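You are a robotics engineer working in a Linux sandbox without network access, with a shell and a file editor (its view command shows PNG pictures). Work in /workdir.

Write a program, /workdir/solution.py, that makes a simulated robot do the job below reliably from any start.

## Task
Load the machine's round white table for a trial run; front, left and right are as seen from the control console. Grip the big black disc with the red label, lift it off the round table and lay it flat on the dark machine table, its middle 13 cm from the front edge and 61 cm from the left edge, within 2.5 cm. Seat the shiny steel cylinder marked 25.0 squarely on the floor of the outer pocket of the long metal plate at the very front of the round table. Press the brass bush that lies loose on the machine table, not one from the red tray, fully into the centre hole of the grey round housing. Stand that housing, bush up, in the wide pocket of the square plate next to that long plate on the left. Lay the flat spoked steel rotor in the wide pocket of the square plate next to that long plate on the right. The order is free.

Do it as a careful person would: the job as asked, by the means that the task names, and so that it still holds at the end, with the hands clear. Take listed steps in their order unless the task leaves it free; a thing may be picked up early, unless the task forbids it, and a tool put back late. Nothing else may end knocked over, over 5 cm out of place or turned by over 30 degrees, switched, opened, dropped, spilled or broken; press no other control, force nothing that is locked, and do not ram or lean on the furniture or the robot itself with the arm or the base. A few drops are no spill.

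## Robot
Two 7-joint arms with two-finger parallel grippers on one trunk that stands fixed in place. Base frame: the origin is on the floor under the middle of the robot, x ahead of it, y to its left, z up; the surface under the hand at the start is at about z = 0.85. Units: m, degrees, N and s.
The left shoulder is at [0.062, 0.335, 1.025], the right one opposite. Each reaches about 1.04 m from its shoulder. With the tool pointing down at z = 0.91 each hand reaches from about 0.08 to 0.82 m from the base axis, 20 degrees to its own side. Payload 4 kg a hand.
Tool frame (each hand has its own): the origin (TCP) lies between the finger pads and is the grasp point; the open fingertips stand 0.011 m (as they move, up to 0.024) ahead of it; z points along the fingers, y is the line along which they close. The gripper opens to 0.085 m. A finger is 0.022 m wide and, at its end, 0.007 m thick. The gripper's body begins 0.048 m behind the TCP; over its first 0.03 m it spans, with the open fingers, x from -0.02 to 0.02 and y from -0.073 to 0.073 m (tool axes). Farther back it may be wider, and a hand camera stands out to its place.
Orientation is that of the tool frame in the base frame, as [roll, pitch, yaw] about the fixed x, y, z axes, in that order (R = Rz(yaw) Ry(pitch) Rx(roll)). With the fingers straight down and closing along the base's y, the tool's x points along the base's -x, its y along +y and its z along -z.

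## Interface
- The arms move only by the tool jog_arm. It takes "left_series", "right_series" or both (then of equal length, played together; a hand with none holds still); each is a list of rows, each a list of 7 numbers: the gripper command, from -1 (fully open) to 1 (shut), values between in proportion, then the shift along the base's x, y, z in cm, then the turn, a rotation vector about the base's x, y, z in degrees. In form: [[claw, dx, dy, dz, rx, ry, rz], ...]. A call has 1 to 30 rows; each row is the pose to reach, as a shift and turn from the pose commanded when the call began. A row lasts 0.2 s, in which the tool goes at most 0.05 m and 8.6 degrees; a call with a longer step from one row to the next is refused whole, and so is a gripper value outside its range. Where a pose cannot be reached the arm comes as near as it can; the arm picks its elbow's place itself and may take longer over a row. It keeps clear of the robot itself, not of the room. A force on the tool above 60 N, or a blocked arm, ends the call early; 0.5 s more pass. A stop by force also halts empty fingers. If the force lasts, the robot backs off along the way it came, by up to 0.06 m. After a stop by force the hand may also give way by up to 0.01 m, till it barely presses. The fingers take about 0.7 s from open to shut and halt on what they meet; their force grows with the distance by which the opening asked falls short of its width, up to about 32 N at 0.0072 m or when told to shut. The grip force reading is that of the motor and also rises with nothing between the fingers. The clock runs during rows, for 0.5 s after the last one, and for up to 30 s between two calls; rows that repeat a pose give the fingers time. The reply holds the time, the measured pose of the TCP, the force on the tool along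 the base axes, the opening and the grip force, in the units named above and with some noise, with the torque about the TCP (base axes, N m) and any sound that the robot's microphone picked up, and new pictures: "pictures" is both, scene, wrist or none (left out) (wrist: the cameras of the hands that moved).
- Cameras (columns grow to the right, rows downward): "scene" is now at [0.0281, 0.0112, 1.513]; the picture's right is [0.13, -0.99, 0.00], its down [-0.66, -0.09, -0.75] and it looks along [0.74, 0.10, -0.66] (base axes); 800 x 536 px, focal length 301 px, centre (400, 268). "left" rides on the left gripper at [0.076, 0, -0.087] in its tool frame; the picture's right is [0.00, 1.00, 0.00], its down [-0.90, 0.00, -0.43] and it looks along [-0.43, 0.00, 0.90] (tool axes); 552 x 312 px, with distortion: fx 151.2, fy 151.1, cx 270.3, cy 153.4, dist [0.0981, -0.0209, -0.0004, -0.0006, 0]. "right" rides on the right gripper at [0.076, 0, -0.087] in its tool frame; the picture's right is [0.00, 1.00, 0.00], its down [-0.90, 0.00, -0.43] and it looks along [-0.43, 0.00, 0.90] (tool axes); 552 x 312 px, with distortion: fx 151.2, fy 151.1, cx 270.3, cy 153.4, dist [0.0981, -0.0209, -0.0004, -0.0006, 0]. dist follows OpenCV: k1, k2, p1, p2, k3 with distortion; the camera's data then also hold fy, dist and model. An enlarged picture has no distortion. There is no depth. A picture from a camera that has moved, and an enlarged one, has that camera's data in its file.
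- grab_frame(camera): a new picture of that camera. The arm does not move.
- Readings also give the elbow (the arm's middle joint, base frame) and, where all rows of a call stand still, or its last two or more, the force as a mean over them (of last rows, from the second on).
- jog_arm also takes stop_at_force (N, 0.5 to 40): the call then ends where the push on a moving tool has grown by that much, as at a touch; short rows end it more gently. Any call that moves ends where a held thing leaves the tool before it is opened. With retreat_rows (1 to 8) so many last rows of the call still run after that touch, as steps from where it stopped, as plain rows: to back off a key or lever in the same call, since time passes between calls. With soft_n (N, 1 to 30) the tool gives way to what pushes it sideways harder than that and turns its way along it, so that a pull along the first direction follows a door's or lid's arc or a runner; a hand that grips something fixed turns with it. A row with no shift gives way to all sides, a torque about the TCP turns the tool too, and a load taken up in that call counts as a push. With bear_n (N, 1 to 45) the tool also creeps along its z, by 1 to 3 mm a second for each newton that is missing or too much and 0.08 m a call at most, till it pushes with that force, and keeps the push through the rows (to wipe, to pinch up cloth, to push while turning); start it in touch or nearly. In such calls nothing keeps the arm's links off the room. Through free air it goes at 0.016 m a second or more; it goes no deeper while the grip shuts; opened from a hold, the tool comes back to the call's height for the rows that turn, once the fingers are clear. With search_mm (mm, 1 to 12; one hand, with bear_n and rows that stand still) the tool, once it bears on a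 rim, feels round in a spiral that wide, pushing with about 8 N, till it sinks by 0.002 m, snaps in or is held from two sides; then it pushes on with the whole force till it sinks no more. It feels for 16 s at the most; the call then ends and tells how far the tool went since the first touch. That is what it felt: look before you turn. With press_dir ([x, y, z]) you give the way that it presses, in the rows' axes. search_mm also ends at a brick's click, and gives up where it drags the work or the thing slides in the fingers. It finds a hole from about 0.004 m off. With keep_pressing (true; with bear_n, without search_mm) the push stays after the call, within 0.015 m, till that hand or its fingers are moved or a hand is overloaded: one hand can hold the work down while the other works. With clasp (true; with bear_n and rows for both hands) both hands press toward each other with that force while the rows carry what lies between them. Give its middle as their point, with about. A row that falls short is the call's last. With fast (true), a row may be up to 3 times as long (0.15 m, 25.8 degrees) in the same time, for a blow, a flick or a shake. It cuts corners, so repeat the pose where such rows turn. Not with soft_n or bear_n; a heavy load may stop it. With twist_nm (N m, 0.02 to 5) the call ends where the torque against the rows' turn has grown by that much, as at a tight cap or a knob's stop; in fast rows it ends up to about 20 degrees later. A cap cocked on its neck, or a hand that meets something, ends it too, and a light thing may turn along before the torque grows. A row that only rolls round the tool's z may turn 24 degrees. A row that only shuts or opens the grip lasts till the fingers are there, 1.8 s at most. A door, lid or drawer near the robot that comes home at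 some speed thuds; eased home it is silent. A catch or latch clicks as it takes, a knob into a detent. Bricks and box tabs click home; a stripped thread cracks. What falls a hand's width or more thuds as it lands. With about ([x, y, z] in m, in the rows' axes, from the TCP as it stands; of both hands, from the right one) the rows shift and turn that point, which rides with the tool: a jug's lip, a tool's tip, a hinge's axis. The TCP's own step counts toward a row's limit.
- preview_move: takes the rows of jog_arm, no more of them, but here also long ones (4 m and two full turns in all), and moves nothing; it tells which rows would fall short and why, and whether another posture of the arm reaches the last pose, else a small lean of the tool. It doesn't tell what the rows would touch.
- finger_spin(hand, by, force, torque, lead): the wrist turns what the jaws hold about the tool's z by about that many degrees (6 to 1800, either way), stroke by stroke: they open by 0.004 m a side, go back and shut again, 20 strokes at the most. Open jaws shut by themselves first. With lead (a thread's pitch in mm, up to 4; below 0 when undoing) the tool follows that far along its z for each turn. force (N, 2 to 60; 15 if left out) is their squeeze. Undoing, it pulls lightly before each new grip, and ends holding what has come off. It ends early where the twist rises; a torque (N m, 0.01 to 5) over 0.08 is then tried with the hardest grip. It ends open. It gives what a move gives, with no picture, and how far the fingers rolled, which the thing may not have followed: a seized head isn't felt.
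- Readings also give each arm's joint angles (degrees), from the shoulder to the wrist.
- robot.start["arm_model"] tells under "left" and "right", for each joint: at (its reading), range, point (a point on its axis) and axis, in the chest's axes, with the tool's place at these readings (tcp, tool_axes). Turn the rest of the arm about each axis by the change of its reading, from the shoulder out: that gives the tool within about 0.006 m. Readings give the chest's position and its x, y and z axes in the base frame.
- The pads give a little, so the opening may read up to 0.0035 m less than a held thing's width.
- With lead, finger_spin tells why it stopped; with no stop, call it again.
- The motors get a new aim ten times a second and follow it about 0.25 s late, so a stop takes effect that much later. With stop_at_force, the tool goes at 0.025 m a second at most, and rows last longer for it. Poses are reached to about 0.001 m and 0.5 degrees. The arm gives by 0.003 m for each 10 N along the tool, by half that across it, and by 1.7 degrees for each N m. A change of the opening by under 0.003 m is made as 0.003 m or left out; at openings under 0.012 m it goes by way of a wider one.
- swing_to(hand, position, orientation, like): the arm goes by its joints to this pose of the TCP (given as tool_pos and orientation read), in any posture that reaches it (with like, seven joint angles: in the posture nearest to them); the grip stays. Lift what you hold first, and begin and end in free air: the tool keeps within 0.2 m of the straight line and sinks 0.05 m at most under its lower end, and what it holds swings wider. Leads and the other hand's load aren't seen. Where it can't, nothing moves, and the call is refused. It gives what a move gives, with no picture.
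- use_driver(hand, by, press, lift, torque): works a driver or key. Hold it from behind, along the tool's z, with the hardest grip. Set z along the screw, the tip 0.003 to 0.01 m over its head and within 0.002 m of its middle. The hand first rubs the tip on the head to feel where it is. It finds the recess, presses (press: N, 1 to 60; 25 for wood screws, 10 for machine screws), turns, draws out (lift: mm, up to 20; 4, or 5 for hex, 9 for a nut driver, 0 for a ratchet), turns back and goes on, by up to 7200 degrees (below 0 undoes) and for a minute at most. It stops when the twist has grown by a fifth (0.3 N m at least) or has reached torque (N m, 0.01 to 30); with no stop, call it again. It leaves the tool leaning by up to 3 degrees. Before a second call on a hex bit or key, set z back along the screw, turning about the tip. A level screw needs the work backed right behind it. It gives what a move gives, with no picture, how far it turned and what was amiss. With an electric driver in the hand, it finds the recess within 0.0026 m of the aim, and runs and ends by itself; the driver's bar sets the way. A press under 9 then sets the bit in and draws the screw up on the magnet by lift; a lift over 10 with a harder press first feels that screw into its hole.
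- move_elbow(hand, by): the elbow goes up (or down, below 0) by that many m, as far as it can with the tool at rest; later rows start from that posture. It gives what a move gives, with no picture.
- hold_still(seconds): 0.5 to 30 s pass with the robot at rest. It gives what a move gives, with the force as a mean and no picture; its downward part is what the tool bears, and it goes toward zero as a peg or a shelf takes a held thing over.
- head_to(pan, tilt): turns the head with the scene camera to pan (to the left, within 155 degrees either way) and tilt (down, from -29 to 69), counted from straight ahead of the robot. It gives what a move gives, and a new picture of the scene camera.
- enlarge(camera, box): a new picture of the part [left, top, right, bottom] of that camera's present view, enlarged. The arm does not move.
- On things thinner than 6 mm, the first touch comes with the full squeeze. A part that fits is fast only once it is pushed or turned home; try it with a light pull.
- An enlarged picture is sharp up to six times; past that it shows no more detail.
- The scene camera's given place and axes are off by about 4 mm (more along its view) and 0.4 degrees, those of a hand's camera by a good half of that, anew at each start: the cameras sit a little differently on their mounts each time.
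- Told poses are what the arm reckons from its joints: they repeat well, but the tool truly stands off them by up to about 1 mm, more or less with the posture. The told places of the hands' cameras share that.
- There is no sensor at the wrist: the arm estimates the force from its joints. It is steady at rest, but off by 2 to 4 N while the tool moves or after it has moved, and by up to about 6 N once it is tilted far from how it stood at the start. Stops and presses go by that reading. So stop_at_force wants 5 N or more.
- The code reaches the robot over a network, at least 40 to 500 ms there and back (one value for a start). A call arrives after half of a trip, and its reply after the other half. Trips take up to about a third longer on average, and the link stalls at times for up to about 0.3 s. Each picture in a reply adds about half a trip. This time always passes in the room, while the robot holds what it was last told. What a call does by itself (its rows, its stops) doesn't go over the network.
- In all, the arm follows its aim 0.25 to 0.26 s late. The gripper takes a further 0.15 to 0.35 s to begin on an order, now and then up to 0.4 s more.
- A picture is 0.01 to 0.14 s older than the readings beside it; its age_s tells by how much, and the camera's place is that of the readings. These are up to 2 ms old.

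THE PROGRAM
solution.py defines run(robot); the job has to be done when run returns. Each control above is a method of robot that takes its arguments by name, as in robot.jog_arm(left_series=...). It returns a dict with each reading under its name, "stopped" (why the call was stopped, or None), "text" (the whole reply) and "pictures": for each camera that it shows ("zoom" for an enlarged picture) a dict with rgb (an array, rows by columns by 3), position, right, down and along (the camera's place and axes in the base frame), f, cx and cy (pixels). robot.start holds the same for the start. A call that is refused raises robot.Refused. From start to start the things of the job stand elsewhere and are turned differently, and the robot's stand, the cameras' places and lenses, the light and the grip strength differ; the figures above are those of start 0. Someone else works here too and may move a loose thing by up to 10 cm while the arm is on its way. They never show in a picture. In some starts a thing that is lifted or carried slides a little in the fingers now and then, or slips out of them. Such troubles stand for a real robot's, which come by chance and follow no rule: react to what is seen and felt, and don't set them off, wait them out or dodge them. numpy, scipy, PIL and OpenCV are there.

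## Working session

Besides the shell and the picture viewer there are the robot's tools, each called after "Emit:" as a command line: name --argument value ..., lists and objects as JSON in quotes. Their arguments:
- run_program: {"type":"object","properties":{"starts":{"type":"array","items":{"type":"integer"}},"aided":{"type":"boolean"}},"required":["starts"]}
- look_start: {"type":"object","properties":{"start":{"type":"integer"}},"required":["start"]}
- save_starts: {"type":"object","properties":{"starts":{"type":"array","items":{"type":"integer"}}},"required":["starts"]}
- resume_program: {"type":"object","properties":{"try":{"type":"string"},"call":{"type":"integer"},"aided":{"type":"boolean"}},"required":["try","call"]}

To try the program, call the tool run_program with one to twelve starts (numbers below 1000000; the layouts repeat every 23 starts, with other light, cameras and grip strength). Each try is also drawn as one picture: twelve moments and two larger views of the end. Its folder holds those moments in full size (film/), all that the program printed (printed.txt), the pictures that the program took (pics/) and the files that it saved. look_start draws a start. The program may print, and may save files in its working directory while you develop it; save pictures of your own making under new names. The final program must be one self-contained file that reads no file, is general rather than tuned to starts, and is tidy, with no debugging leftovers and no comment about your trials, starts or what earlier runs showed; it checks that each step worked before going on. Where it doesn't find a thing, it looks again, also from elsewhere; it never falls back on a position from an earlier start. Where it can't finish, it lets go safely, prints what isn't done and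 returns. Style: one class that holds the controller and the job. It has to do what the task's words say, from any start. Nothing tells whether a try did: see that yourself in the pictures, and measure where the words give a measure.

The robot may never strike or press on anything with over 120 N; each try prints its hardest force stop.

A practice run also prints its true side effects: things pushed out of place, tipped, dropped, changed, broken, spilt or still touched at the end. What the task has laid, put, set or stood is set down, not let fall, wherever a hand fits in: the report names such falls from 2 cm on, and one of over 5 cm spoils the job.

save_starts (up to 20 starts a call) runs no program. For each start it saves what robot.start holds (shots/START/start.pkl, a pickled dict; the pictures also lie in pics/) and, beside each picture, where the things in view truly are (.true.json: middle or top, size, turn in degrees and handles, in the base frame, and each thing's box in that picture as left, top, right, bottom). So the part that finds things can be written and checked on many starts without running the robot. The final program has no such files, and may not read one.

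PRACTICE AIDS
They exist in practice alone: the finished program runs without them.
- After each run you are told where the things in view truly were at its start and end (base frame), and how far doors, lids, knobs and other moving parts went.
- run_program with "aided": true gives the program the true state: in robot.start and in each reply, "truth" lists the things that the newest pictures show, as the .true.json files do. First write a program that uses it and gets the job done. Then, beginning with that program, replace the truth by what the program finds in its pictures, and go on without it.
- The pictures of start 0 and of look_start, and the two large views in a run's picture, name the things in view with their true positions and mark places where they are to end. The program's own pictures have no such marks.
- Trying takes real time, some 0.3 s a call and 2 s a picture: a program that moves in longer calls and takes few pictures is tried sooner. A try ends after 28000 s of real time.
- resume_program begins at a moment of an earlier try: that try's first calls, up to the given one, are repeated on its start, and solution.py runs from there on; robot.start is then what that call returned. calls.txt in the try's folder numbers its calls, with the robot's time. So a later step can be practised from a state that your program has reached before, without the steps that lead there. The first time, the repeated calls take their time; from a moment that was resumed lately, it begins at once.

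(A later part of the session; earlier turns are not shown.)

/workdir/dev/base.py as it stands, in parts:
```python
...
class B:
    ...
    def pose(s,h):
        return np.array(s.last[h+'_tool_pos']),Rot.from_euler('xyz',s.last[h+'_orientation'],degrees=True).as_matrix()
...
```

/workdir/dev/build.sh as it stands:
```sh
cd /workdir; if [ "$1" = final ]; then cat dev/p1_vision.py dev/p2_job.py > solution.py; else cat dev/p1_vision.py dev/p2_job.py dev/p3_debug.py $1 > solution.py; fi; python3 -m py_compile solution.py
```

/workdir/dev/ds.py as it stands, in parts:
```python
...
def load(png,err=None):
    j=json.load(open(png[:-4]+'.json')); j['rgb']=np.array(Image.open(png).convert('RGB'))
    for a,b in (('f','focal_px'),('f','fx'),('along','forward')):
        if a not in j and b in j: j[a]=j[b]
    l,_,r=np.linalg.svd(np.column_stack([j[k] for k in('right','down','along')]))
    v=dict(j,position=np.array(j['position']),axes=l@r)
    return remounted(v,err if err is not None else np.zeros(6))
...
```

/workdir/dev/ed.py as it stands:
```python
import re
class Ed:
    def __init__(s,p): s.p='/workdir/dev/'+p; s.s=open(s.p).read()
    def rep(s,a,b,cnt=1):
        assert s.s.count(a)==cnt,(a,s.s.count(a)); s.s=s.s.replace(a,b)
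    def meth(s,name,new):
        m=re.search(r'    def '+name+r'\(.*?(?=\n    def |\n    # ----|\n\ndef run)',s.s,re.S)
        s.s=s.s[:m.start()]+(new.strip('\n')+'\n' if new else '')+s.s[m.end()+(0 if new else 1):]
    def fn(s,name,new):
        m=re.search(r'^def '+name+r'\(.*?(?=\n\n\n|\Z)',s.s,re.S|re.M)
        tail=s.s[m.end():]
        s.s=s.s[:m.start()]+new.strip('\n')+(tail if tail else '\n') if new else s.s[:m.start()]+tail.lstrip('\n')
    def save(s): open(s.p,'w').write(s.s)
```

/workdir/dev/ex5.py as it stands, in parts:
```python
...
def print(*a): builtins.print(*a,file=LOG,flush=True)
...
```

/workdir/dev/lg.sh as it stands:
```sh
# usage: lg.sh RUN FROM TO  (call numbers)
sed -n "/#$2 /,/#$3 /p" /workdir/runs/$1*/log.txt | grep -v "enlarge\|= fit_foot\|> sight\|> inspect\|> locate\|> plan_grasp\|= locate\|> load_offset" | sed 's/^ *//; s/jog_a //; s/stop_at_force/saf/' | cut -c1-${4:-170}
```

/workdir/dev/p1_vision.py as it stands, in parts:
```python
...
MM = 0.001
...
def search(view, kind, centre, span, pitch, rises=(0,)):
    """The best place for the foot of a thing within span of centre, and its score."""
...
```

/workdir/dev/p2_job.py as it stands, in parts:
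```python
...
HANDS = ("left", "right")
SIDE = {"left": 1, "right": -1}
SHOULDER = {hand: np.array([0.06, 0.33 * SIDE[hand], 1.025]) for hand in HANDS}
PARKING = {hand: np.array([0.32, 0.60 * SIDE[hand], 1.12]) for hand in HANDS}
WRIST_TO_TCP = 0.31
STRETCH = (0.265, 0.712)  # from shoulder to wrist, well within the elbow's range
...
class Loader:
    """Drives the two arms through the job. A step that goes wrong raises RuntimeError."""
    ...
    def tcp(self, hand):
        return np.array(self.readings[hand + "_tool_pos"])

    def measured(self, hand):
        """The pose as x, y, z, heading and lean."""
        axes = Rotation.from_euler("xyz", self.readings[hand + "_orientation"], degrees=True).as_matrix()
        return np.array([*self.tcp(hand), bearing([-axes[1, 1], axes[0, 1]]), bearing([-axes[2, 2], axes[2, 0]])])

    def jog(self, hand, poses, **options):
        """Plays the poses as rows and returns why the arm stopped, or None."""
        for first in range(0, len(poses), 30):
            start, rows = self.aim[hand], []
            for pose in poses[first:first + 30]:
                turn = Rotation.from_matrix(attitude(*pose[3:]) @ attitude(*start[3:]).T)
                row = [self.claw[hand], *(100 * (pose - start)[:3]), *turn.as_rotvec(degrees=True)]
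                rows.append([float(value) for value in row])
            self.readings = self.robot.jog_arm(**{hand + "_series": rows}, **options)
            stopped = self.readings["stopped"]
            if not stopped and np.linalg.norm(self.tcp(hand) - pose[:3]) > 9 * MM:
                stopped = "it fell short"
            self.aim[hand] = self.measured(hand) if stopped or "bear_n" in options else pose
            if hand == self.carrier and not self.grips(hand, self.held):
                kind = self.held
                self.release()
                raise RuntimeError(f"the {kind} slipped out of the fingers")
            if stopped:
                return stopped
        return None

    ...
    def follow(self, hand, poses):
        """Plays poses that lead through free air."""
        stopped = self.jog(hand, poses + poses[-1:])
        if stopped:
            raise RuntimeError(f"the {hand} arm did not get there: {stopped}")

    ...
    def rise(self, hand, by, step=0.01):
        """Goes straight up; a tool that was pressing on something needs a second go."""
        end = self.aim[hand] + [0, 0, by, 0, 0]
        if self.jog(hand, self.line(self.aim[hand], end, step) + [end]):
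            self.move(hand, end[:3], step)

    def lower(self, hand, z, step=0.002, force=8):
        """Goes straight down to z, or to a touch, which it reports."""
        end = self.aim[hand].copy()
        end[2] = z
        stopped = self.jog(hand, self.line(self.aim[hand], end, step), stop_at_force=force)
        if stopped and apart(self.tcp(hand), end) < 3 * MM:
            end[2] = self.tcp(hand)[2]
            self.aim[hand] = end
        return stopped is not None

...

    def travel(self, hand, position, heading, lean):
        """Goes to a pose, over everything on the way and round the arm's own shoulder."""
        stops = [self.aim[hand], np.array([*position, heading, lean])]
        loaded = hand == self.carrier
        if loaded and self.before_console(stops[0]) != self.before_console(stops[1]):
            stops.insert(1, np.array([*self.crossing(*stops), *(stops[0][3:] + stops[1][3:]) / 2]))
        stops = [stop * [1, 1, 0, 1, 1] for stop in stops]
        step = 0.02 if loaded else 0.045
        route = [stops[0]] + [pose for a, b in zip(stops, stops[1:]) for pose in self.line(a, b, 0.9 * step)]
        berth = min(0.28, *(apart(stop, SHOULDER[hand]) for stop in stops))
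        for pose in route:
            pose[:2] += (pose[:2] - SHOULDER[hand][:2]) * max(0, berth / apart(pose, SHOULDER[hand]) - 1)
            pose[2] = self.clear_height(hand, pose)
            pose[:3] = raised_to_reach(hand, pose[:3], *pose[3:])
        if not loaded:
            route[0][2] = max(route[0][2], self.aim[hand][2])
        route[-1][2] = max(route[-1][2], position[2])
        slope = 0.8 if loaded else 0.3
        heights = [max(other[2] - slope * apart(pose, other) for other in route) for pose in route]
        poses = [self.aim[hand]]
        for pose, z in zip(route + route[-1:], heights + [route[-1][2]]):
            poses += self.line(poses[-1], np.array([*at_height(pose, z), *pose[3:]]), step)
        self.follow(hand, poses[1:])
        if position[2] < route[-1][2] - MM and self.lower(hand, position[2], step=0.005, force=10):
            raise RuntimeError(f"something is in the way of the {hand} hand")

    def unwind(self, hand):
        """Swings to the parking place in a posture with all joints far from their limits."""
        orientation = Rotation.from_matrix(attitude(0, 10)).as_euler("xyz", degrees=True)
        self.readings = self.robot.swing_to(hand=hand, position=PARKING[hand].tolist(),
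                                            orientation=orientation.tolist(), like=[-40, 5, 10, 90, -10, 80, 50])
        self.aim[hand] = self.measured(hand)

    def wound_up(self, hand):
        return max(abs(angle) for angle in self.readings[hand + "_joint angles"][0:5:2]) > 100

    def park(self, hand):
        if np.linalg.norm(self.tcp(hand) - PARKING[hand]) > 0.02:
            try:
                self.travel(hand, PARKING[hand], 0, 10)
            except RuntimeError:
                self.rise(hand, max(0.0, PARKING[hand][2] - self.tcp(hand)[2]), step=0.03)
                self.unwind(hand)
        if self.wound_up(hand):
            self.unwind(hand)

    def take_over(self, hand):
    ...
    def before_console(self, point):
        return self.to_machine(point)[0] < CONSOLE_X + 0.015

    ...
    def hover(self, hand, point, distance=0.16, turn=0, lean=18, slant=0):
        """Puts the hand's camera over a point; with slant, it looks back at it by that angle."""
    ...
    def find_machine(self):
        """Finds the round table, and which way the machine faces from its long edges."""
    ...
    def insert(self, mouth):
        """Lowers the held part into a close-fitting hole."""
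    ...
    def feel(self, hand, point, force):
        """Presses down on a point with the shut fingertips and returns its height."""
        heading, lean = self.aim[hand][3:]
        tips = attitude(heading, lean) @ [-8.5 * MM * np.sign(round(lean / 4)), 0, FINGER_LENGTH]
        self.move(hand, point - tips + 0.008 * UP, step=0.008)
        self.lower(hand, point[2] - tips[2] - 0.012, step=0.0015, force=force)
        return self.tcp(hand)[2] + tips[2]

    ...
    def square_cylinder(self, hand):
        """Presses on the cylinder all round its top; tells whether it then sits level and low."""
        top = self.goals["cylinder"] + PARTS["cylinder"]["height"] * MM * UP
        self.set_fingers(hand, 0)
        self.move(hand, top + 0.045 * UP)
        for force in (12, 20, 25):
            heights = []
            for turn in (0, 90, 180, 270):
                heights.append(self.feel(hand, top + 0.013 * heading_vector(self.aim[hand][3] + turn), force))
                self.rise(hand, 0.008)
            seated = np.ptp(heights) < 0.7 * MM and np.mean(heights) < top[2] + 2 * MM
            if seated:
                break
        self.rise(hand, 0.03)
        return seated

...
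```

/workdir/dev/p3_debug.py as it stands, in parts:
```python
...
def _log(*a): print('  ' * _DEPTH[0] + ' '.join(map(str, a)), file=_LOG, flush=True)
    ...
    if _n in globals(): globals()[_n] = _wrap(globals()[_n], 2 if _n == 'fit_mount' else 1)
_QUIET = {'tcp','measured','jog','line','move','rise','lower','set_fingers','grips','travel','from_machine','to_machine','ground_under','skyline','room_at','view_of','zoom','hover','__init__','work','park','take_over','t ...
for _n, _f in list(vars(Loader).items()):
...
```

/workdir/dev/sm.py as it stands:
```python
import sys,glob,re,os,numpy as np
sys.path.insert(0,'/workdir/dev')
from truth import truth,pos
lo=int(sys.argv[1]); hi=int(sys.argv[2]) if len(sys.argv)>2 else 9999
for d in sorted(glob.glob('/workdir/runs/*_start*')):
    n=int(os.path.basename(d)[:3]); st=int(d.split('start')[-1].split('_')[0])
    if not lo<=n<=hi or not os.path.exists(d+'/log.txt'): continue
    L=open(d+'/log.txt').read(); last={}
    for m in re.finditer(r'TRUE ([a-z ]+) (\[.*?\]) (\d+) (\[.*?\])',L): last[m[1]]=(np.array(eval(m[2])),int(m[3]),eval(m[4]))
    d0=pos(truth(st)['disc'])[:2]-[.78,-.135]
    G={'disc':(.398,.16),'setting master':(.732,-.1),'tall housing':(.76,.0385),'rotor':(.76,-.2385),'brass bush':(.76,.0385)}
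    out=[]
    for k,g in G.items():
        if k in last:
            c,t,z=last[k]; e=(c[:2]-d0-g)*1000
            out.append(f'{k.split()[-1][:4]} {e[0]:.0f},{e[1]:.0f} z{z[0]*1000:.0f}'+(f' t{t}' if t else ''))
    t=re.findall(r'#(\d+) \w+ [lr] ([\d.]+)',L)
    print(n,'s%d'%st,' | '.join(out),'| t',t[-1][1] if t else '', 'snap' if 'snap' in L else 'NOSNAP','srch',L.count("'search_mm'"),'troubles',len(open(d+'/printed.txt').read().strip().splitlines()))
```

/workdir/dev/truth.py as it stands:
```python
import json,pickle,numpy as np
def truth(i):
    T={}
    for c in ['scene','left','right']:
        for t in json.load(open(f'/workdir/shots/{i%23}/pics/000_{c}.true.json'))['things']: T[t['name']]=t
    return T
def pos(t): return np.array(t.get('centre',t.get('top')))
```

```bash
cd /workdir && g() { grep "#.*\(jog_a\|swing\)" | sed 's/^ *//; s/jog_a //; s/ F (.*) w/ w/; s/{.*}//' | cut -c1-${1:-120}; }; sh dev/lg.sh 017_start14 135 166 250 | g;  sh dev/lg.sh 017_start13 455 461 250 | grep -v TRUE | cut -c1-200; python3 - <<'E'
import pickle,glob
s=pickle.load(open(sorted(glob.glob('/workdir/shots/*/start.pkl'))[0],'rb'))
for h in ('left','right'):
    m=s['arm_model'][h]; print(h,{k:v for k,v in m.items() if k!='joints'})
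    for j in m['joints']: print(j)
E
```

```text
#455 r 1055.4 [742.4 -44.5 982.6] (178.8,-20.8,23.1) F (-4.9,-2.2,8.3) w 0.0 J (29,49,16,47,-14,64,6)  
> feel right [726.1 -37.3 955.0] 25
#456 r 1057.0 [729.6 -40.6 982.4] (178.5,-21.4,23) F (4.2,-4.2,9.7) w 0.0 J (31,47,17,52,-13,62,5)  
#457 r 1060.5 [729.3 -40.7 982.3] (178.6,-22.2,23) F (-3.5,-7.2,30.4) w 0.0 J (31,46,17,53,-13,60,6) {'saf': 25} 
= feel right [726.1 -37.3 955.0] 25 -> 0.9568
#458 r 1061.7 [729.4 -40.6 982.3] (178.6,-21.8,23) F (-1,-6.3,22.1) w 0.0 J (31,46,17,53,-13,60,6)  
> feel right [719.1 -54.3 955.0] 25
#459 r 1063.3 [721.3 -45.2 982.6] (179.1,-23.1,23.1) F (9.3,5.7,19.8) w 0.0 J (31,44,16,58,-13,56,7)  
!! feel RuntimeError('the right arm did not get there: it fell short')
!! square_cylinder RuntimeError('the right arm did not get there: it fell short')
!! seated RuntimeError('the right arm did not get there: it fell short')
!! load_pocket RuntimeError('the right arm did not get there: it fell short')
> recover 
#460 r 1064.7 [721.7 -48.3 982.7] (178.9,-23,23.2) F (8.1,2.6,20.9) w 8.0 J (31,44,16,58,-13,56,7)  
#461 r 1066.6 [714.6 -51.2 994.5] (178.8,-20.6,23.2) F (-0.4,-1.8,0.1) w 8.0 J (30,44,16,55,-12,62,6)  
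left {'at': [23.25, 23.77, -17.79, 64.01, 7.04, 93.23, 140.76], 'range': [[-175.0, 175.0], [-126.0, 126.0], [-175.0, 175.0], [2.0, 145.0], [-175.0, 175.0], [-117.0, 117.0], [-175.0, 175.0]], 'point': [[0.06, 0.33, -0.1284], [0.0621, 0.3349, 0.0], [0.1426, 0.3073, 0.1925], [0.2164, 0.269, 0.3858], [0.3736, 0.1325, 0.3983], [0.4555, 0.0655, 0.4043], [0.4552, 0.0653, 0.2368]], 'axis': [[0.0, 0.0, -1.0], [0.3947, 0.9188, 0.0], [0.3704, -0.1591, 0.9152], [0.6327, 0.7645, -0.1231], [0.7736, -0.6312, 0.056], [0.6322, 0.7748, -0.0008], [-0.0008, -0.0004, -1.0]], 'slides': [False, False, False, False, False, False, False], 'tcp': [0.4551, 0.0653, 0.0948], 'tool_axes': [[-1.0, -0.0004, 0.0008], [-0.0004, 1.0, -0.0004], [-0.0008, -0.0004, -1.0]]}Traceback (most recent call last):
  File "<stdin>", line 5, in <module>
KeyError: 'joints'
```

```bash
cd /workdir && cat > dev/jj.sh <<'E'
# usage: jj.sh RUN FROM TO : joints per move
sed -n "/#$2 /,/#$3 /p" /workdir/runs/$1*/log.txt | grep "#.*\(jog_a\|swing\|move_\)" | sed 's/^ *//; s/jog_a //; s/ F (.*) w [0-9.]*//; s/{.*//; s/\.[0-9]//g' | awk '{k=$4 $5 $6 $NF; if(k!=p) print; p=k}' | cut -c1-100
E
sh dev/jj.sh 017_start14 135 166; grep "= feel" runs/017_start13/log.txt | head -12 | sed 's/.*\] //' | tr '\n' ';'; python3 - <<'E'
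import glob,re
for d in sorted(glob.glob('/workdir/runs/01[1-7]*')):
    prev={}; out=[]
    for l in open(d+'/log.txt'):
        m=re.search(r'#(\d+) (jog_a|swing) (\w) .*?\[(.*?)\].* J \((.*?)\)',l)
        if m:
            J=eval(m[5]); bad=max(abs(J[0]),abs(J[2]))>100
            if bad and not prev.get(m[3]): out.append(f"#{m[1]}{m[3]}{'S' if m[2]=='swing' else ''}")
            elif bad and m[2]=='swing': out.append('S!')
            prev[m[3]]=bad
    if out: print(d.split('/')[-1],*out)
E
```

```text
#135 r 298 [350 -104 929] (179,-18,38) J (150,-18,101,129,38,34,-36)  
#138 r 303 [386 -76 960] (180,-0,38) J (170,-33,111,101,33,69,-30)  
#139 r 305 [386 -75 914] (-179,-0,38) J (173,-37,114,106,38,63,-34) 
#140 r 306 [386 -76 907] (180,-0,38) J (173,-38,115,106,39,62,-35)  
#141 r 308 [387 -75 904] (180,-0,38) J (174,-37,116,107,39,61,-34) 
#142 r 311 [387 -75 903] (179,-0,38) J (174,-38,116,107,39,61,-35) 
#143 r 313 [386 -76 920] (-180,-0,38) J (172,-36,114,105,37,63,-33)  
#144 r 314 [387 -75 938] (180,-0,38) J (172,-35,112,104,36,66,-32)  
#146 r 317 [387 -75 972] (180,-0,38) J (170,-33,110,100,33,71,-30)  
#147 r 321 [319 -600 1119] (179,-9,0) J (69,-43,65,92,40,96,1)  
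#153 r 330 [631 -139 1107] (180,-17,18) J (164,-41,107,63,47,84,-26)  
#155 r 332 [635 -148 1040] (180,-17,17) J (161,-44,108,74,50,74,-31)  
#157 r 336 [319 -599 1119] (179,-9,-0) J (68,-43,65,92,39,96,2)  
#159 r 342 [679 -135 1036] (179,-11,0) J (176,-51,117,51,52,89,-40)  
#160 r 344 [679 -135 1025] (179,-11,0) J (175,-51,117,53,52,87,-41) 
#162 r 347 [678 -136 1008] (-180,-11,0) J (174,-52,117,56,52,84,-42) 
#163 r 348 [678 -135 1009] (-180,-11,0) J (174,-52,117,56,52,85,-42)  
#164 r 349 [678 -135 1010] (-180,-11,0) J (174,-52,117,56,52,85,-42)  
#165 r 351 [679 -135 1020] (-180,-11,0) J (175,-51,116,54,52,86,-41)  
#166 r 353 [603 -75 1050] (-179,-11,0) J (176,-53,95,63,64,96,-58)  
8 -> 0.8829;12 -> 0.957;12 -> 0.9571;12 -> 0.9569;12 -> 0.957;20 -> 0.957;20 -> 0.9572;20 -> 0.9569;20 -> 0.9573;25 -> 0.9571;25 -> 0.9568;12 -> 0.9572;011_start1 #8l #12l
011_start2 #37r #163r #267r
011_start3 #37r
011_start4 #55r #154r #164r #172r
011_start5 #8l #59r #113r
011_start6 #90r
012_start1 #18l #81r #87r
012_start19 #112r #128r
012_start4 #37r
013_start1 #173r #185r #202r #236r #252r #264r #280r #301r #317r #329r #336r #340r #369r #380r #402r #652r #726r
013_start4 #37r #300r
013_start6 #213r #287r
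014_start1 #47r
014_start10 #39r
014_start11 #188r
014_start4 #58r
014_start6 #294r
014_start8 #156r
014_start9 #197r
015_start0 #37r #315r #327r #333r
016_start2 #37r #85r #113r #124r #130r #322r #329r #340r #351r #362r #373r #379r
016_start3 #37r #112r #371r #375r #418r #422r #465r #469r #512r #516r
016_start5 #45r #49r #55r #66r #77r #88r #99r #110r #121r #127r #322r #340r #350r #362r #372r #378r
017_start12 #301r #311r #321r #331r #341r #351r #361r #367r #403r #429r #448r #456r #462r #486r #510r #535r
017_start14 #105r #116r #135r #153r #159r #183r #189r #213r #219r #243r #249r #273r #279r #303r #309r #333r #339r #363r #369r
017_start15 #43r #51r #61r #67r #95r #98r #105r #111r #129r #153r #463l #496l #527l #560l #592l #624l #656l
```

```bash
cd /workdir && for d in runs/01[1-7]*; do grep "= feel.* 12 ->" $d/log.txt | tail -4 | awk '{printf "%.1f ", $NF*1000-955} END {if (NR) printf "| "}'; done; cat > /tmp/e.py <<'E'
import sys; sys.path.insert(0,'/workdir/dev')
from ed import Ed
e=Ed('p2_job.py')
e.rep('''PARKING = {hand: np.array([0.32, 0.60 * SIDE[hand], 1.12]) for hand in HANDS}
''','''PARKING = {hand: np.array([0.35, 0.60 * SIDE[hand], 1.12]) for hand in HANDS}
POSTURE = [-40, 12, 10, 85, -10, 80, 50]  # joint angles at the parking place, all far from their limits
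''')
e.rep('''            if not stopped and np.linalg.norm(self.tcp(hand) - pose[:3]) > 9 * MM:
                stopped = "it fell short"
''','''            if not stopped and "bear_n" not in options and np.linalg.norm(self.tcp(hand) - pose[:3]) > 4 * MM:
                self.readings = self.robot.hold_still(seconds=0.6)
                stopped = "it fell short" if np.linalg.norm(self.tcp(hand) - pose[:3]) > 5 * MM else None
''')
e.rep('''    def travel(self, hand, position, heading, lean):
        """Goes to a pose, over everything on the way and round the arm's own shoulder."""
''','''    def route(self, hand, position, heading, lean):
        """Poses that lead to a pose or above it, over everything on the way and round the arm's own shoulder."""
''')
e.rep('''        self.follow(hand, poses[1:])
        if position[2] < route[-1][2] - MM and self.lower(hand, position[2], step=0.005, force=10):
''','''        return poses[1:] + poses[-1:]

    def travel(self, hand, position, heading, lean):
        """Goes to a pose; an arm that winds up on the way first goes back to unwind."""
        stopped = self.jog(hand, self.route(hand, position, heading, lean))
        if self.winding(hand) > 145 and (stopped or not self.before_console(position)):
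            self.park(hand)
            stopped = self.jog(hand, self.route(hand, position, heading, lean))
        if stopped:
            raise RuntimeError(f"the {hand} arm did not get there: {stopped}")
        if position[2] < self.aim[hand][2] - MM and self.lower(hand, position[2], step=0.005, force=10):
''')
e.meth('unwind','''    def unwind(self, hand):
        """Swings to the parking place and into its posture."""
        self.readings = self.robot.swing_to(hand=hand, position=PARKING[hand].tolist(),
                                            orientation=[180, 0, 0], like=POSTURE)
        self.aim[hand] = self.measured(hand)
''')
e.meth('wound_up','''    def winding(self, hand):
        """The largest angle among the arm's twisting joints."""
        return max(abs(angle) for angle in self.readings[hand + "_joint angles"][0:5:2])
''')
e.meth('park','''    def park(self, hand):
        """Takes a hand out of the way, and its shoulder out of a posture that winds up when reaching out."""
        away = np.linalg.norm(self.tcp(hand) - PARKING[hand]) > 0.02
        stopped = away and self.jog(hand, self.route(hand, PARKING[hand], 0, 0))
        if stopped:
            self.rise(hand, max(0.0, PARKING[hand][2] - self.tcp(hand)[2]), step=0.03)
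        if stopped or self.winding(hand) > 100 or self.readings[hand + "_joint angles"][1] < 0:
            self.unwind(hand)
''')
e.rep('''        if self.wound_up(hand):
            self.park(hand)
''','''        if self.winding(hand) > 100:
            self.park(hand)
''')
e.rep('point[2] - tips[2] - 0.012, step','point[2] - tips[2] - 0.02, step')
e.rep('np.mean(heights) < top[2] + 2 * MM','np.mean(heights) < top[2] + 4 * MM')
e.save()
E
python3 /tmp/e.py; sed -i "s/'wound_up'/'winding'/" dev/p3_debug.py; sh dev/build.sh dev/flip2.py
```

```text
0.5 0.9 0.8 0.7 | 0.2 0.2 0.1 0.3 | 0.9 0.8 0.7 0.7 | 0.1 0.1 0.0 -0.1 | 0.9 0.8 0.7 0.8 | 1.0 0.9 0.7 0.7 | 0.4 0.4 0.2 0.4 | 0.7 0.7 0.7 0.6 | 0.2 0.1 0.0 0.1 | 0.8 0.9 0.9 1.1 | 0.6 0.5 0.6 0.6 | 0.5 0.6 0.5 0.5 | 0.3 0.4 0.5 0.4 | 2.0 2.1 2.2 1.9 | -0.7 -0.6 -0.4 -0.5 | 
```

Emit:
run_program --starts '[12,14,15,16]' --aided true

```text
start 12: the program ran to its end; ended at 1066 s after 458 calls; force stops 0; side effects: none; picture: runs/018_start12/film.png
truly, at the start (base frame, m): disc middle [0.73, -0.085, 0.967], turned -90.0 degrees; machine table front top [0.348, -0.09, 0.85], turned -90.0 degrees; setting master middle [0.294, -0.069, 0.862], turned -99.0 degrees; first housing nest top [0.682, -0.05, 0.93], turned 180.0 degrees; tall housing middle [0.403, -0.031, 0.865], turned 105.0 degrees; sixth wide nest top [0.71, 0.088, 0.929], turned 150.0 degrees; rotor middle [0.446, -0.443, 0.856], turned 176.0 degrees; first wide nest top [0.71, -0.189, 0.929], turned -150.0 degrees; index button middle [0.556, -0.25, 0.911], slid to -0.0 (shut 0.0, open 0.005); brass bush middle [0.4, -0.19, 0.856], turned -90.0 degrees; ram button middle [0.556, -0.305, 0.911], slid to -0.0 (shut 0.0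, open 0.005); gauge button middle [0.556, -0.36, 0.911], slid to -0.0 (shut 0.0, open 0.005); cycle button middle [0.556, -0.415, 0.911], slid to -0.0 (shut 0.0, open 0.005); reset button middle [0.556, -0.47, 0.911], slid to -0.0 (shut 0.0, open 0.005); emergency stop middle [0.556, -0.535, 0.932], slid to 0.0 (shut 0.0, open 0.008); reject pot middle [0.712, -0.419, 0.885], turned -90.0 degrees
truly, at the end (base frame, m): disc middle [0.352, 0.207, 0.878], turned -90.0 degrees; machine table front top [0.348, -0.09, 0.85], turned -90.0 degrees; setting master middle [0.682, -0.05, 0.942], turned 170.0 degrees; first housing nest top [0.682, -0.05, 0.93], turned 180.0 degrees; tall housing middle [0.708, 0.088, 0.944], turned -158.0 degrees; sixth wide nest top [0.71, 0.088, 0.929], turned 150.0 degrees; rotor middle [0.711, -0.188, 0.935], turned 153.0 degrees; first wide nest top [0.71, -0.189, 0.929], turned -150.0 degrees; emergency stop middle [0.556, -0.535, 0.932], slid to 0.0 (shut 0.0, open 0.008); lamp switch middle [0.556, -0.61, 0.916], turned to 90.0 degrees (shut 0.0, open 90.0); brass bush middle [0.518, 0.549, 0.86], turned -90.0 degrees; housing middle [0.535, 0.634, 0.867], turned -6.0 degrees; reset button middle [0.556, -0.47, 0.911], slid to -0.0 (shut 0.0, open 0.005); brass bush middle [0.518, 0.515, 0.86], turned -90.0 degrees; housing middle [0.535, 0.695, 0.867], turned -43.0 degrees; brass bush middle [0.518, 0.481, 0.86], turned -90.0 degrees
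truly, parts that move: index button slides from 0 (shut) to 5 (open) mm: -0 at the start, -0 to -0 on the way, -0 at the end; ram button slides from 0 (shut) to 5 (open) mm: -0 at the start, -0 to -0 on the way, -0 at the end; gauge button slides from 0 (shut) to 5 (open) mm: -0 at the start, -0 to -0 on the way, -0 at the end; cycle button slides from 0 (shut) to 5 (open) mm: -0 at the start, -0 to -0 on the way, -0 at the end; reset button slides from 0 (shut) to 5 (open) mm: -0 at the start, -0 to -0 on the way, -0 at the end; emergency stop slides from 0 (shut) to 8 (open) mm: 0 at the start, 0 to 0 on the way, 0 at the end; lamp switch turns from 0 (shut) to 90 (open) degrees: 90 at the start, 90 to 90 on the way, 90 at the end; near box flap turns from 0 (shut) to 175 (open) degrees: 158.1 at the start, 158.1 to 158.1 on the way, 158.1 at the end
While trying to put the bush into the housing: overturned the bush by 90.
While trying to put the bushed housing into its pocket: overturned the bushed housing by 90.
While trying to put the rotor into its pocket: overturned the rotor by 180.
While trying to put the cylinder into its pocket: overturned the cylinder by 90.

start 14: the program ran to its end; ended at 1198 s after 529 calls; force stops 0; side effects: none; picture: runs/018_start14/film.png
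truly, at the start (base frame, m): disc middle [0.68, -0.135, 0.967], turned -90.0 degrees; machine table front top [0.298, -0.14, 0.85], turned -90.0 degrees; setting master middle [0.341, 0.024, 0.862], turned 130.0 degrees; first housing nest top [0.632, -0.1, 0.93], turned 180.0 degrees; tall housing middle [0.391, -0.073, 0.865], turned 158.0 degrees; sixth wide nest top [0.66, 0.038, 0.929], turned 150.0 degrees; rotor middle [0.219, -0.548, 0.856], turned 40.0 degrees; first wide nest top [0.66, -0.239, 0.929], turned -150.0 degrees; index button middle [0.506, -0.3, 0.911], slid to -0.0 (shut 0.0, open 0.005); ram button middle [0.506, -0.355, 0.911], slid to -0.0 (shut 0.0, open 0.005); brass bush middle [0.35, -0.24, 0.856], turned -90.0 degrees; gauge button middle [0.506, -0.41, 0.911], slid to -0.0 (shut 0.0, open 0.005); cycle button middle [0.506, -0.465, 0.911], slid to -0.0 (shut 0.0, open 0.005); reset button middle [0.506, -0.52, 0.911], slid to -0.0 (shut 0.0, open 0.005); emergency stop middle [0.506, -0.585, 0.932], slid to 0.0 (shut 0.0, open 0.008)
truly, at the end (base frame, m): disc middle [0.3, 0.16, 0.878], turned -90.0 degrees; machine table front top [0.298, -0.14, 0.85], turned -90.0 degrees; setting master middle [0.632, -0.1, 0.942], turned 89.0 degrees; first housing nest top [0.632, -0.1, 0.93], turned 180.0 degrees; tall housing middle [0.66, 0.039, 0.944], turned 68.0 degrees; sixth wide nest top [0.66, 0.038, 0.929], turned 150.0 degrees; rotor middle [0.66, -0.239, 0.935], turned 13.0 degrees; first wide nest top [0.66, -0.239, 0.929], turned -150.0 degrees; emergency stop middle [0.506, -0.585, 0.932], slid to 0.0 (shut 0.0, open 0.008); lamp switch middle [0.506, -0.66, 0.916], turned to 90.0 degrees (shut 0.0, open 90.0); reset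 button middle [0.506, -0.52, 0.911], slid to -0.0 (shut 0.0, open 0.005); housing middle [0.485, 0.584, 0.867], turned -6.0 degrees; housing middle [0.485, 0.645, 0.867], turned -43.0 degrees; cycle button middle [0.506, -0.465, 0.911], slid to -0.0 (shut 0.0, open 0.005); brass bush middle [0.468, 0.499, 0.86], turned -90.0 degrees; housing middle [0.485, 0.706, 0.867], turned -80.0 degrees
truly, parts that move: index button slides from 0 (shut) to 5 (open) mm: -0 at the start, -0 to -0 on the way, -0 at the end; ram button slides from 0 (shut) to 5 (open) mm: -0 at the start, -0 to -0 on the way, -0 at the end; gauge button slides from 0 (shut) to 5 (open) mm: -0 at the start, -0 to -0 on the way, -0 at the end; cycle button slides from 0 (shut) to 5 (open) mm: -0 at the start, -0 to -0 on the way, -0 at the end; reset button slides from 0 (shut) to 5 (open) mm: -0 at the start, -0 to -0 on the way, -0 at the end; emergency stop slides from 0 (shut) to 8 (open) mm: 0 at the start, 0 to 0 on the way, 0 at the end; lamp switch turns from 0 (shut) to 90 (open) degrees: 90 at the start, 90 to 90 on the way, 90 at the end; near box flap turns from 0 (shut) to 175 (open) degrees: 158.1 at the start, 158.1 to 158.1 on the way, 158.1 at the end
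While trying to put the bush into the housing: overturned the bush by 180.
While trying to put the bushed housing into its pocket: overturned the bushed housing by 90.
While trying to put the bushed housing into its pocket: it found no way there; nothing moved.
While trying to put the cylinder into its pocket: overturned the cylinder by 90.
While trying to put the cylinder into its pocket: it found no way there; nothing moved.
While trying to put the rotor into its pocket: overturned the rotor by 180.

start 15: the program ran to its end; ended at 1162 s after 504 calls; force stops 0; side effects: none; picture: runs/018_start15/film.png
truly, at the start (base frame, m): disc middle [0.73, -0.085, 0.967], turned -90.0 degrees; machine table front top [0.348, -0.09, 0.85], turned -90.0 degrees; setting master middle [0.395, -0.102, 0.862], turned 120.0 degrees; first housing nest top [0.682, -0.05, 0.93], turned 180.0 degrees; tall housing middle [0.322, -0.064, 0.865], turned 168.0 degrees; sixth wide nest top [0.71, 0.088, 0.929], turned 150.0 degrees; rotor middle [0.4, -0.448, 0.856], turned 5.0 degrees; first wide nest top [0.71, -0.189, 0.929], turned -150.0 degrees; index button middle [0.556, -0.25, 0.911], slid to -0.0 (shut 0.0, open 0.005); brass bush middle [0.4, -0.19, 0.856], turned -90.0 degrees; ram button middle [0.556, -0.305, 0.911], slid to -0.0 (shut 0.0, open 0.005); gauge button middle [0.556, -0.36, 0.911], slid to -0.0 (shut 0.0, open 0.005); cycle button middle [0.556, -0.415, 0.911], slid to -0.0 (shut 0.0, open 0.005); reset button middle [0.556, -0.47, 0.911], slid to -0.0 (shut 0.0, open 0.005); emergency stop middle [0.556, -0.535, 0.932], slid to 0.0 (shut 0.0, open 0.008); reject pot middle [0.712, -0.419, 0.885], turned -90.0 degrees
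truly, at the end (base frame, m): disc middle [0.352, 0.209, 0.878], turned -90.0 degrees; machine table front top [0.348, -0.09, 0.85], turned -90.0 degrees; setting master middle [0.682, -0.05, 0.942], turned 126.0 degrees; first housing nest top [0.682, -0.05, 0.93], turned 180.0 degrees; tall housing middle [0.709, 0.089, 0.944], turned -122.0 degrees; sixth wide nest top [0.71, 0.088, 0.929], turned 150.0 degrees; rotor middle [0.711, -0.188, 0.935], turned -71.0 degrees; first wide nest top [0.71, -0.189, 0.929], turned -150.0 degrees; emergency stop middle [0.556, -0.535, 0.932], slid to 0.0 (shut 0.0, open 0.008); lamp switch middle [0.556, -0.61, 0.916], turned to 90.0 degrees (shut 0.0, open 90.0); brass bush middle [0.518, 0.549, 0.86], turned -90.0 degrees; housing middle [0.535, 0.634, 0.867], turned -6.0 degrees; reset button middle [0.556, -0.47, 0.911], slid to -0.0 (shut 0.0, open 0.005); brass bush middle [0.518, 0.515, 0.86], turned -90.0 degrees; housing middle [0.535, 0.695, 0.867], turned -43.0 degrees; brass bush middle [0.518, 0.481, 0.86], turned -90.0 degrees
truly, parts that move: index button slides from 0 (shut) to 5 (open) mm: -0 at the start, -0 to -0 on the way, -0 at the end; ram button slides from 0 (shut) to 5 (open) mm: -0 at the start, -0 to -0 on the way, -0 at the end; gauge button slides from 0 (shut) to 5 (open) mm: -0 at the start, -0 to -0 on the way, -0 at the end; cycle button slides from 0 (shut) to 5 (open) mm: -0 at the start, -0 to -0 on the way, -0 at the end; reset button slides from 0 (shut) to 5 (open) mm: -0 at the start, -0 to -0 on the way, -0 at the end; emergency stop slides from 0 (shut) to 8 (open) mm: 0 at the start, 0 to 0 on the way, 0 at the end; lamp switch turns from 0 (shut) to 90 (open) degrees: 90 at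 the start, 90 to 90 on the way, 90 at the end; near box flap turns from 0 (shut) to 175 (open) degrees: 158.1 at the start, 158.1 to 158.1 on the way, 158.1 at the end
While trying to put the bush into the housing: overturned the bush by 180.
While trying to put the cylinder into its pocket: overturned the cylinder by 90.
While trying to put the bushed housing into its pocket: overturned the bushed housing by 90.
While trying to put the rotor into its pocket: overturned the rotor by 180.

start 16: the program ran to its end; ended at 1234 s after 614 calls; force stops 0; side effects: none; picture: runs/018_start16/film.png
truly, at the start (base frame, m): disc middle [0.78, -0.085, 0.967], turned -90.0 degrees; machine table front top [0.398, -0.09, 0.85], turned -90.0 degrees; setting master middle [0.361, 0.001, 0.862], turned -82.0 degrees; first housing nest top [0.732, -0.05, 0.93], turned 180.0 degrees; tall housing middle [0.391, -0.132, 0.865], turned 24.0 degrees; sixth wide nest top [0.76, 0.088, 0.929], turned 150.0 degrees; rotor middle [0.326, -0.252, 0.856], turned -68.0 degrees; first wide nest top [0.76, -0.189, 0.929], turned -150.0 degrees; brass bush middle [0.45, -0.19, 0.856], turned -90.0 degrees; index button middle [0.606, -0.25, 0.911], slid to -0.0 (shut 0.0, open 0.005); ram button middle [0.606, -0.305, 0.911], slid to -0.0 (shut 0.0, open 0.005); gauge button middle [0.606, -0.36, 0.911], slid to -0.0 (shut 0.0, open 0.005)
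truly, at the end (base frame, m): disc middle [0.399, 0.208, 0.878], turned -93.0 degrees; machine table front top [0.398, -0.09, 0.85], turned -90.0 degrees; setting master middle [0.732, -0.05, 0.942], turned -11.0 degrees; first housing nest top [0.732, -0.05, 0.93], turned 180.0 degrees; tall housing middle [0.758, 0.089, 0.944], turned -7.0 degrees; sixth wide nest top [0.76, 0.088, 0.929], turned 150.0 degrees; rotor middle [0.762, -0.187, 0.935], turned -94.0 degrees; first wide nest top [0.76, -0.189, 0.929], turned -150.0 degrees; emergency stop middle [0.606, -0.535, 0.932], slid to 0.0 (shut 0.0, open 0.008); lamp switch middle [0.606, -0.61, 0.916], turned to 90.0 degrees (shut 0.0, open 90.0); brass bush middle [0.568, 0.549, 0.86], turned -90.0 degrees; housing middle [0.585, 0.634, 0.867], turned -6.0 degrees; brass bush middle [0.568, 0.515, 0.86], turned -90.0 degrees; reset button middle [0.606, -0.47, 0.911], slid to -0.0 (shut 0.0, open 0.005); brass bush middle [0.568, 0.481, 0.86], turned -90.0 degrees; housing middle [0.585, 0.695, 0.867], turned -43.0 degrees
truly, parts that move: index button slides from 0 (shut) to 5 (open) mm: -0 at the start, -0 to -0 on the way, -0 at the end; ram button slides from 0 (shut) to 5 (open) mm: -0 at the start, -0 to -0 on the way, -0 at the end; gauge button slides from 0 (shut) to 5 (open) mm: -0 at the start, -0 to -0 on the way, -0 at the end; emergency stop slides from 0 (shut) to 8 (open) mm: 0 at the start, 0 to 0 on the way, 0 at the end; lamp switch turns from 0 (shut) to 90 (open) degrees: 90 at the start, 90 to 90 on the way, 90 at the end; reset button slides from 0 (shut) to 5 (open) mm: -0 at the start, -0 to -0 on the way, -0 at the end; cycle button slides from 0 (shut) to 5 (open) mm: -0 at the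 start, -0 to -0 on the way, -0 at the end; near box flap turns from 0 (shut) to 175 (open) degrees: 158.1 at the start, 158.1 to 158.1 on the way, 158.1 at the end
While trying to measure the machine: the housing is no longer in its place.
While trying to put the bush into the housing: the bush slipped out of the fingers.
While trying to put the bush into the housing: the bush does not go in.
While trying to put the bushed housing into its pocket: the bushed housing slipped out of the fingers.
While trying to put the cylinder into its pocket: overturned the cylinder by 90.
While trying to put the cylinder into its pocket: the fingers missed the cylinder.
While trying to put the cylinder into its pocket: the cylinder slipped out of the fingers.
While trying to put the cylinder into its pocket: the cylinder slipped out of the fingers.
While trying to put the cylinder into its pocket: the cylinder slipped out of the fingers.
While trying to put the cylinder into its pocket: the cylinder slipped out of the fingers.
While trying to put the rotor into its pocket: overturned the rotor by 180.
While trying to put the rotor into its pocket: the rotor slipped out of the fingers.
While trying to put the rotor into its pocket: the rotor slipped out of the fingers.
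```

```bash
cd /workdir && python3 dev/sm.py 18 | cut -c1-200; f() { sed 's/^[0-9]*[-:] *//; s/^ *//; s/jog_a //; s/ F (.*) w/ w/; s/{.*}//; s/\.[0-9]\([] ,)]\)/\1/g' | cut -c1-${1:-130}; }; grep -B2 -A6 "!! unwind" runs/018_start14/log.txt | grep -v "!! [^u]" | f; grep -h -B2 "swing" runs/018_*/log.txt | grep "#" | grep -B1 "#[0-9][0-9]*[0-9] swing" | sed 's/.*\(jog_a\|swing\) \(.\).* J /\1 /' | tr '\n' ' ' | cut -c1-1200
```

```text
18 s12 disc 4,-3 z850 | mast 0,0 z930 | hous -2,-1 z929 | roto 1,1 z929 | bush -2,-1 z945 | t 1066.1 snap srch 2 troubles 4
18 s14 disc 2,0 z850 | mast 0,0 z930 | hous 0,1 z929 | roto 0,-1 z929 | bush 0,1 z945 | t 1197.5 snap srch 2 troubles 6
18 s15 disc 4,-1 z850 | mast 0,0 z930 | hous -1,0 z929 | roto 1,1 z929 | bush -1,0 z945 | t 1162.0 snap srch 2 troubles 4
18 s16 disc 1,-2 z850 | mast 0,0 z930 | hous -2,0 z929 | roto 2,2 z929 | bush -2,0 z945 | t 1233.7 snap srch 3 troubles 13
TRUE brass bush [0.348, -0, 1.109] 12 [1, 1.119]
> unwind right
!! unwind Refused('it found no way there; nothing moved')
> recover 
#271 r 599 [349 -599 1135] (179,0,-0) w 47 J (85,-38,79,79,39,105,3)  
TRUE tall housing [0.346, -0, 1.117] 12 [1.097, 1.137]
TRUE brass bush [0.348, -0, 1.124] 12 [1.115, 1.134]
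> set_down [300 -324 850] 60 12
-
TRUE setting master [0.347, -0.601, 1] 12 [1.08, 1.119]
> unwind right
!! unwind Refused('it found no way there; nothing moved')
> recover 
#380 r 857 [350 -600 1134] (-179,0,0) w 47 J (86,-39,78,79,40,106,3)  
TRUE setting master [0.347, -0, 1.114] 12 [1.095, 1.134]
> set_down [300 -323 850] 60 12
#381 r 864 [300 -323 915] (-179,-12,59) w 47 J (100,-52,65,138,48,64,-2)  
jog_a (85,-42,76,82,42,105,-1)   swing (-35,11,11,80,-2,89,45)   -- jog_a (85,-41,77,82,42,105,1)   swing (-34,11,12,81,-2,88,45)   jog_a (85,-41,77,82,42,105,1)   swing (-35,11,10,80,-2,89,45)   jog_a (83,-26,98,82,26,94,18)   swing (-34,11,12,81,-2,88,46)   -- jog_a (-175,-27,-97,79,-27,96,74)   swing (-36,11,8,81,-2,88,45)   jog_a (106,-12,145,82,7,88,39)   swing (-35,11,10,81,-2,88,45)   
```

```bash
cd /workdir && f() { grep "#\|TRUE\|!!\|measure_pose\|= sight" | grep -v enlarge | sed 's/^ *//; s/jog_a //; s/ J (.*) / /; s/stop_at_force/saf/' | cut -c1-${1:-150}; }; grep -m1 -B7 "!! calibrate" runs/018_start16/log.txt | f 100; echo; grep -m1 -B22 "!! insert " runs/018_start16/log.txt | f; echo; grep -m1 -B16 "missed the cyl" runs/018_start16/log.txt | f
```

```text
#16 l 36.4 [354.2 -81.2 926.5] (179.9,-29.9,-54.3) F (-1.4,0.1,-0.2) w 85.2  
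TRUE tall housing [0.367, -0.064, 0.865] 0 [0.85, 0.88]
!! calibrate RuntimeError('the housing is no longer in its place')

= sight right housing [367.4 -63.2 850.0] -> [367.0 -64.0 850.0]
= sight right bush [367.6 -63.1 893.0] -> [365.9 -63.7 893.0]
#99 r 176.4 [368.7 -63.4 922.6] (-179.8,0,20.9) F (-1.1,-1.7,-2) w 20.4  
TRUE brass bush [0.368, -0.064, 0.9] 1 [0.893, 0.906]
#100 r 177.8 [369.0 -63.3 909.2] (-179.8,0,21) F (-1.2,-0.5,-1.3) w 20.4 {'saf': 8} 
TRUE brass bush [0.368, -0.064, 0.886] 1 [0.88, 0.893]
#101 r 181.3 [368.8 -63.4 901.4] (-179.8,0,21) F (-1.1,-0.4,-0.1) w 20.4 {'saf': 8} stopped in row 15 (right hand): the force on the tool changed by a
TRUE brass bush [0.368, -0.064, 0.879] 1 [0.872, 0.885]
#102 r 183.1 [369.1 -62.9 901.3] (-179.8,-0.2,20.9) F (-2.7,-2.3,10.1) w 20.4 {'bear_n': 9} 
TRUE brass bush [0.368, -0.064, 0.878] 1 [0.872, 0.885]
#103 r 199.9 [368.4 -59.6 901.2] (-179.6,-0.2,19.8) F (-1.3,-0.6,5.2) w 20.4 {'bear_n': 12, 'search_mm': 3} 
TRUE tall housing [0.366, -0.061, 0.865] 0 [0.85, 0.88]
TRUE brass bush [0.368, -0.06, 0.878] 1 [0.872, 0.885]
!! insert RuntimeError('the bush does not go in')

#280 r 548.7 [505.8 -298.2 963.7] (-179.5,-17.8,4) F (-0.5,-1.5,0.1) w 85.2  
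= measure_pose cylinder [551.2 -294.8 850.0] -> (0.548,[551.6 -288.8 874.0],90,1)
#282 r 552.6 [505.8 -298.0 963.7] (-179.5,-17.8,3.9) F (-0.5,-1.5,0.1) w 62.0  
#283 r 554.3 [549.7 -289.2 964.0] (-179.7,-10,1) F (-1,-0.7,-0.1) w 62.0  
#284 r 556.3 [550.0 -289.0 929.3] (-179.7,-10,1) F (-1.1,0,-1.2) w 62.0 {'saf': 10} 
#285 r 559.9 [548.9 -288.7 902.0] (180,-10.2,1) F (-0.8,0.5,0.5) w 62.0 {'saf': 8} stopped in row 15 (right hand): the force on the tool changed by as
#286 r 562.1 [548.4 -294.0 907.5] (-179.9,-10.4,0.5) F (-7.5,-7,10.6) w 0.0  
#287 hold_still 
#288 r 566.1 [549.0 -294.1 908.2] (-179.9,-10.3,0.5) F (-1.2,-0.8,0.3) w 62.0  
!! stand_up RuntimeError('the fingers missed the cylinder')
```

```bash
cd /workdir/dev && cat > post.py <<'E'

def _work(self):
    self.find_machine(); hand='right'
    pts=[(0.21,-0.55),(0.25,-0.17),(0.30,-0.32),(0.33,-0.26),(0.35,-0.24),(0.27,-0.42),(0.3,-0.1),(0.4,-0.35),(.25,0)]
    def go(p,h,l): return self.jog(hand,self.route(hand,np.array(p),h,l))
    for name,P in (('plane',[-40,12,10,85,-10,80,50]),('out15',[-95,18,-52,82,-15,90,55]),('out25',[-108,27,-65,82,-25,92,60]),('in15',[10,18,52,82,15,90,35]),('in25',[22,27,65,82,25,92,30])):
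        POSTURE[:]=P
        for x,y in pts:
            self.unwind(hand); J=lambda:tuple(round(a) for a in self.readings[hand+'_joint angles'][:3]); out=[J()]
            try:
                self.hover(hand,np.array([x,y,.875])); out.append(J())
                go([x,y,.925],0,12); out.append(J())
                go([.47,-.1,1.0],0,12); go([.62,-.1,1.06],0,12); out.append(J())
            except RuntimeError as e: out.append('short')
            go(PARKING[hand],0,0); out.append(J())
            _log('POST',name,(x,y),*out)
Loader.work=_work
E
sh build.sh dev/post.py
```

```text
(no output)
```

Emit:
run_program --starts '[5]' --aided true

```text
start 5: the program ran to its end; ended at 936 s after 288 calls; force stops 0; side effects: none; picture: runs/019_start5/film.png
truly, at the start (base frame, m): disc middle [0.68, -0.135, 0.967], turned -90.0 degrees; machine table front top [0.298, -0.14, 0.85], turned -90.0 degrees; setting master middle [0.309, 0.011, 0.862], turned 145.0 degrees; first housing nest top [0.632, -0.1, 0.93], turned 180.0 degrees; tall housing middle [0.254, -0.166, 0.865], turned -133.0 degrees; sixth wide nest top [0.66, 0.039, 0.929], turned 150.0 degrees; rotor middle [0.204, -0.553, 0.856], turned 143.0 degrees; first wide nest top [0.66, -0.238, 0.929], turned -150.0 degrees; housing middle [0.766, 0.132, 0.943], turned -52.0 degrees; brass bush middle [0.35, -0.24, 0.856], turned -90.0 degrees; index button middle [0.506, -0.3, 0.911], slid to -0.0 (shut 0.0, open 0.005); ram button middle [0.506, -0.355, 0.911], slid to -0.0 (shut 0.0, open 0.005); gauge button middle [0.506, -0.41, 0.911], slid to -0.0 (shut 0.0, open 0.005); brass bush middle [0.468, 0.431, 0.86], turned -90.0 degrees; brass bush middle [0.508, 0.431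, 0.86], turned -90.0 degrees; cycle button middle [0.506, -0.465, 0.911], slid to -0.0 (shut 0.0, open 0.005)
truly, at the end (base frame, m): disc middle [0.68, -0.135, 0.967], turned -90.0 degrees; machine table front top [0.298, -0.14, 0.85], turned -90.0 degrees; setting master middle [0.309, 0.011, 0.862], turned 145.0 degrees; first housing nest top [0.632, -0.1, 0.93], turned 180.0 degrees; tall housing middle [0.254, -0.166, 0.865], turned -133.0 degrees; sixth wide nest top [0.66, 0.039, 0.929], turned 150.0 degrees; rotor middle [0.204, -0.553, 0.856], turned 143.0 degrees; first wide nest top [0.66, -0.238, 0.929], turned -150.0 degrees; emergency stop middle [0.506, -0.585, 0.932], slid to 0.0 (shut 0.0, open 0.008); lamp switch middle [0.506, -0.66, 0.916], turned to 90.0 degrees (shut 0.0, open 90.0); reset button middle [0.506, -0.52, 0.911], slid to -0.0 (shut 0.0, open 0.005); housing middle [0.485, 0.584, 0.867], turned -6.0 degrees; housing middle [0.485, 0.645, 0.867], turned -43.0 degrees; cycle button middle [0.506, -0.465, 0.911], slid to -0.0 (shut 0.0, open 0.005); brass bush middle [0.468, 0.499, 0.86], turned -90.0 degrees; housing middle [0.485, 0.706, 0.867], turned -80.0 degrees
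truly, parts that move: index button slides from 0 (shut) to 5 (open) mm: -0 at the start, -0 to -0 on the way, -0 at the end; ram button slides from 0 (shut) to 5 (open) mm: -0 at the start, -0 to -0 on the way, -0 at the end; gauge button slides from 0 (shut) to 5 (open) mm: -0 at the start, -0 to -0 on the way, -0 at the end; cycle button slides from 0 (shut) to 5 (open) mm: -0 at the start, -0 to -0 on the way, -0 at the end; emergency stop slides from 0 (shut) to 8 (open) mm: 0 at the start, 0 to 0 on the way, 0 at the end; lamp switch turns from 0 (shut) to 90 (open) degrees: 90 at the start, 90 to 90 on the way, 90 at the end; reset button slides from 0 (shut) to 5 (open) mm: -0 at the start, -0 to -0 on the way, -0 at the end; round table turns from 0 (shut) to 360 (open) degrees: -0 at the start, -0 to -0 on the way, -0 at the end
```

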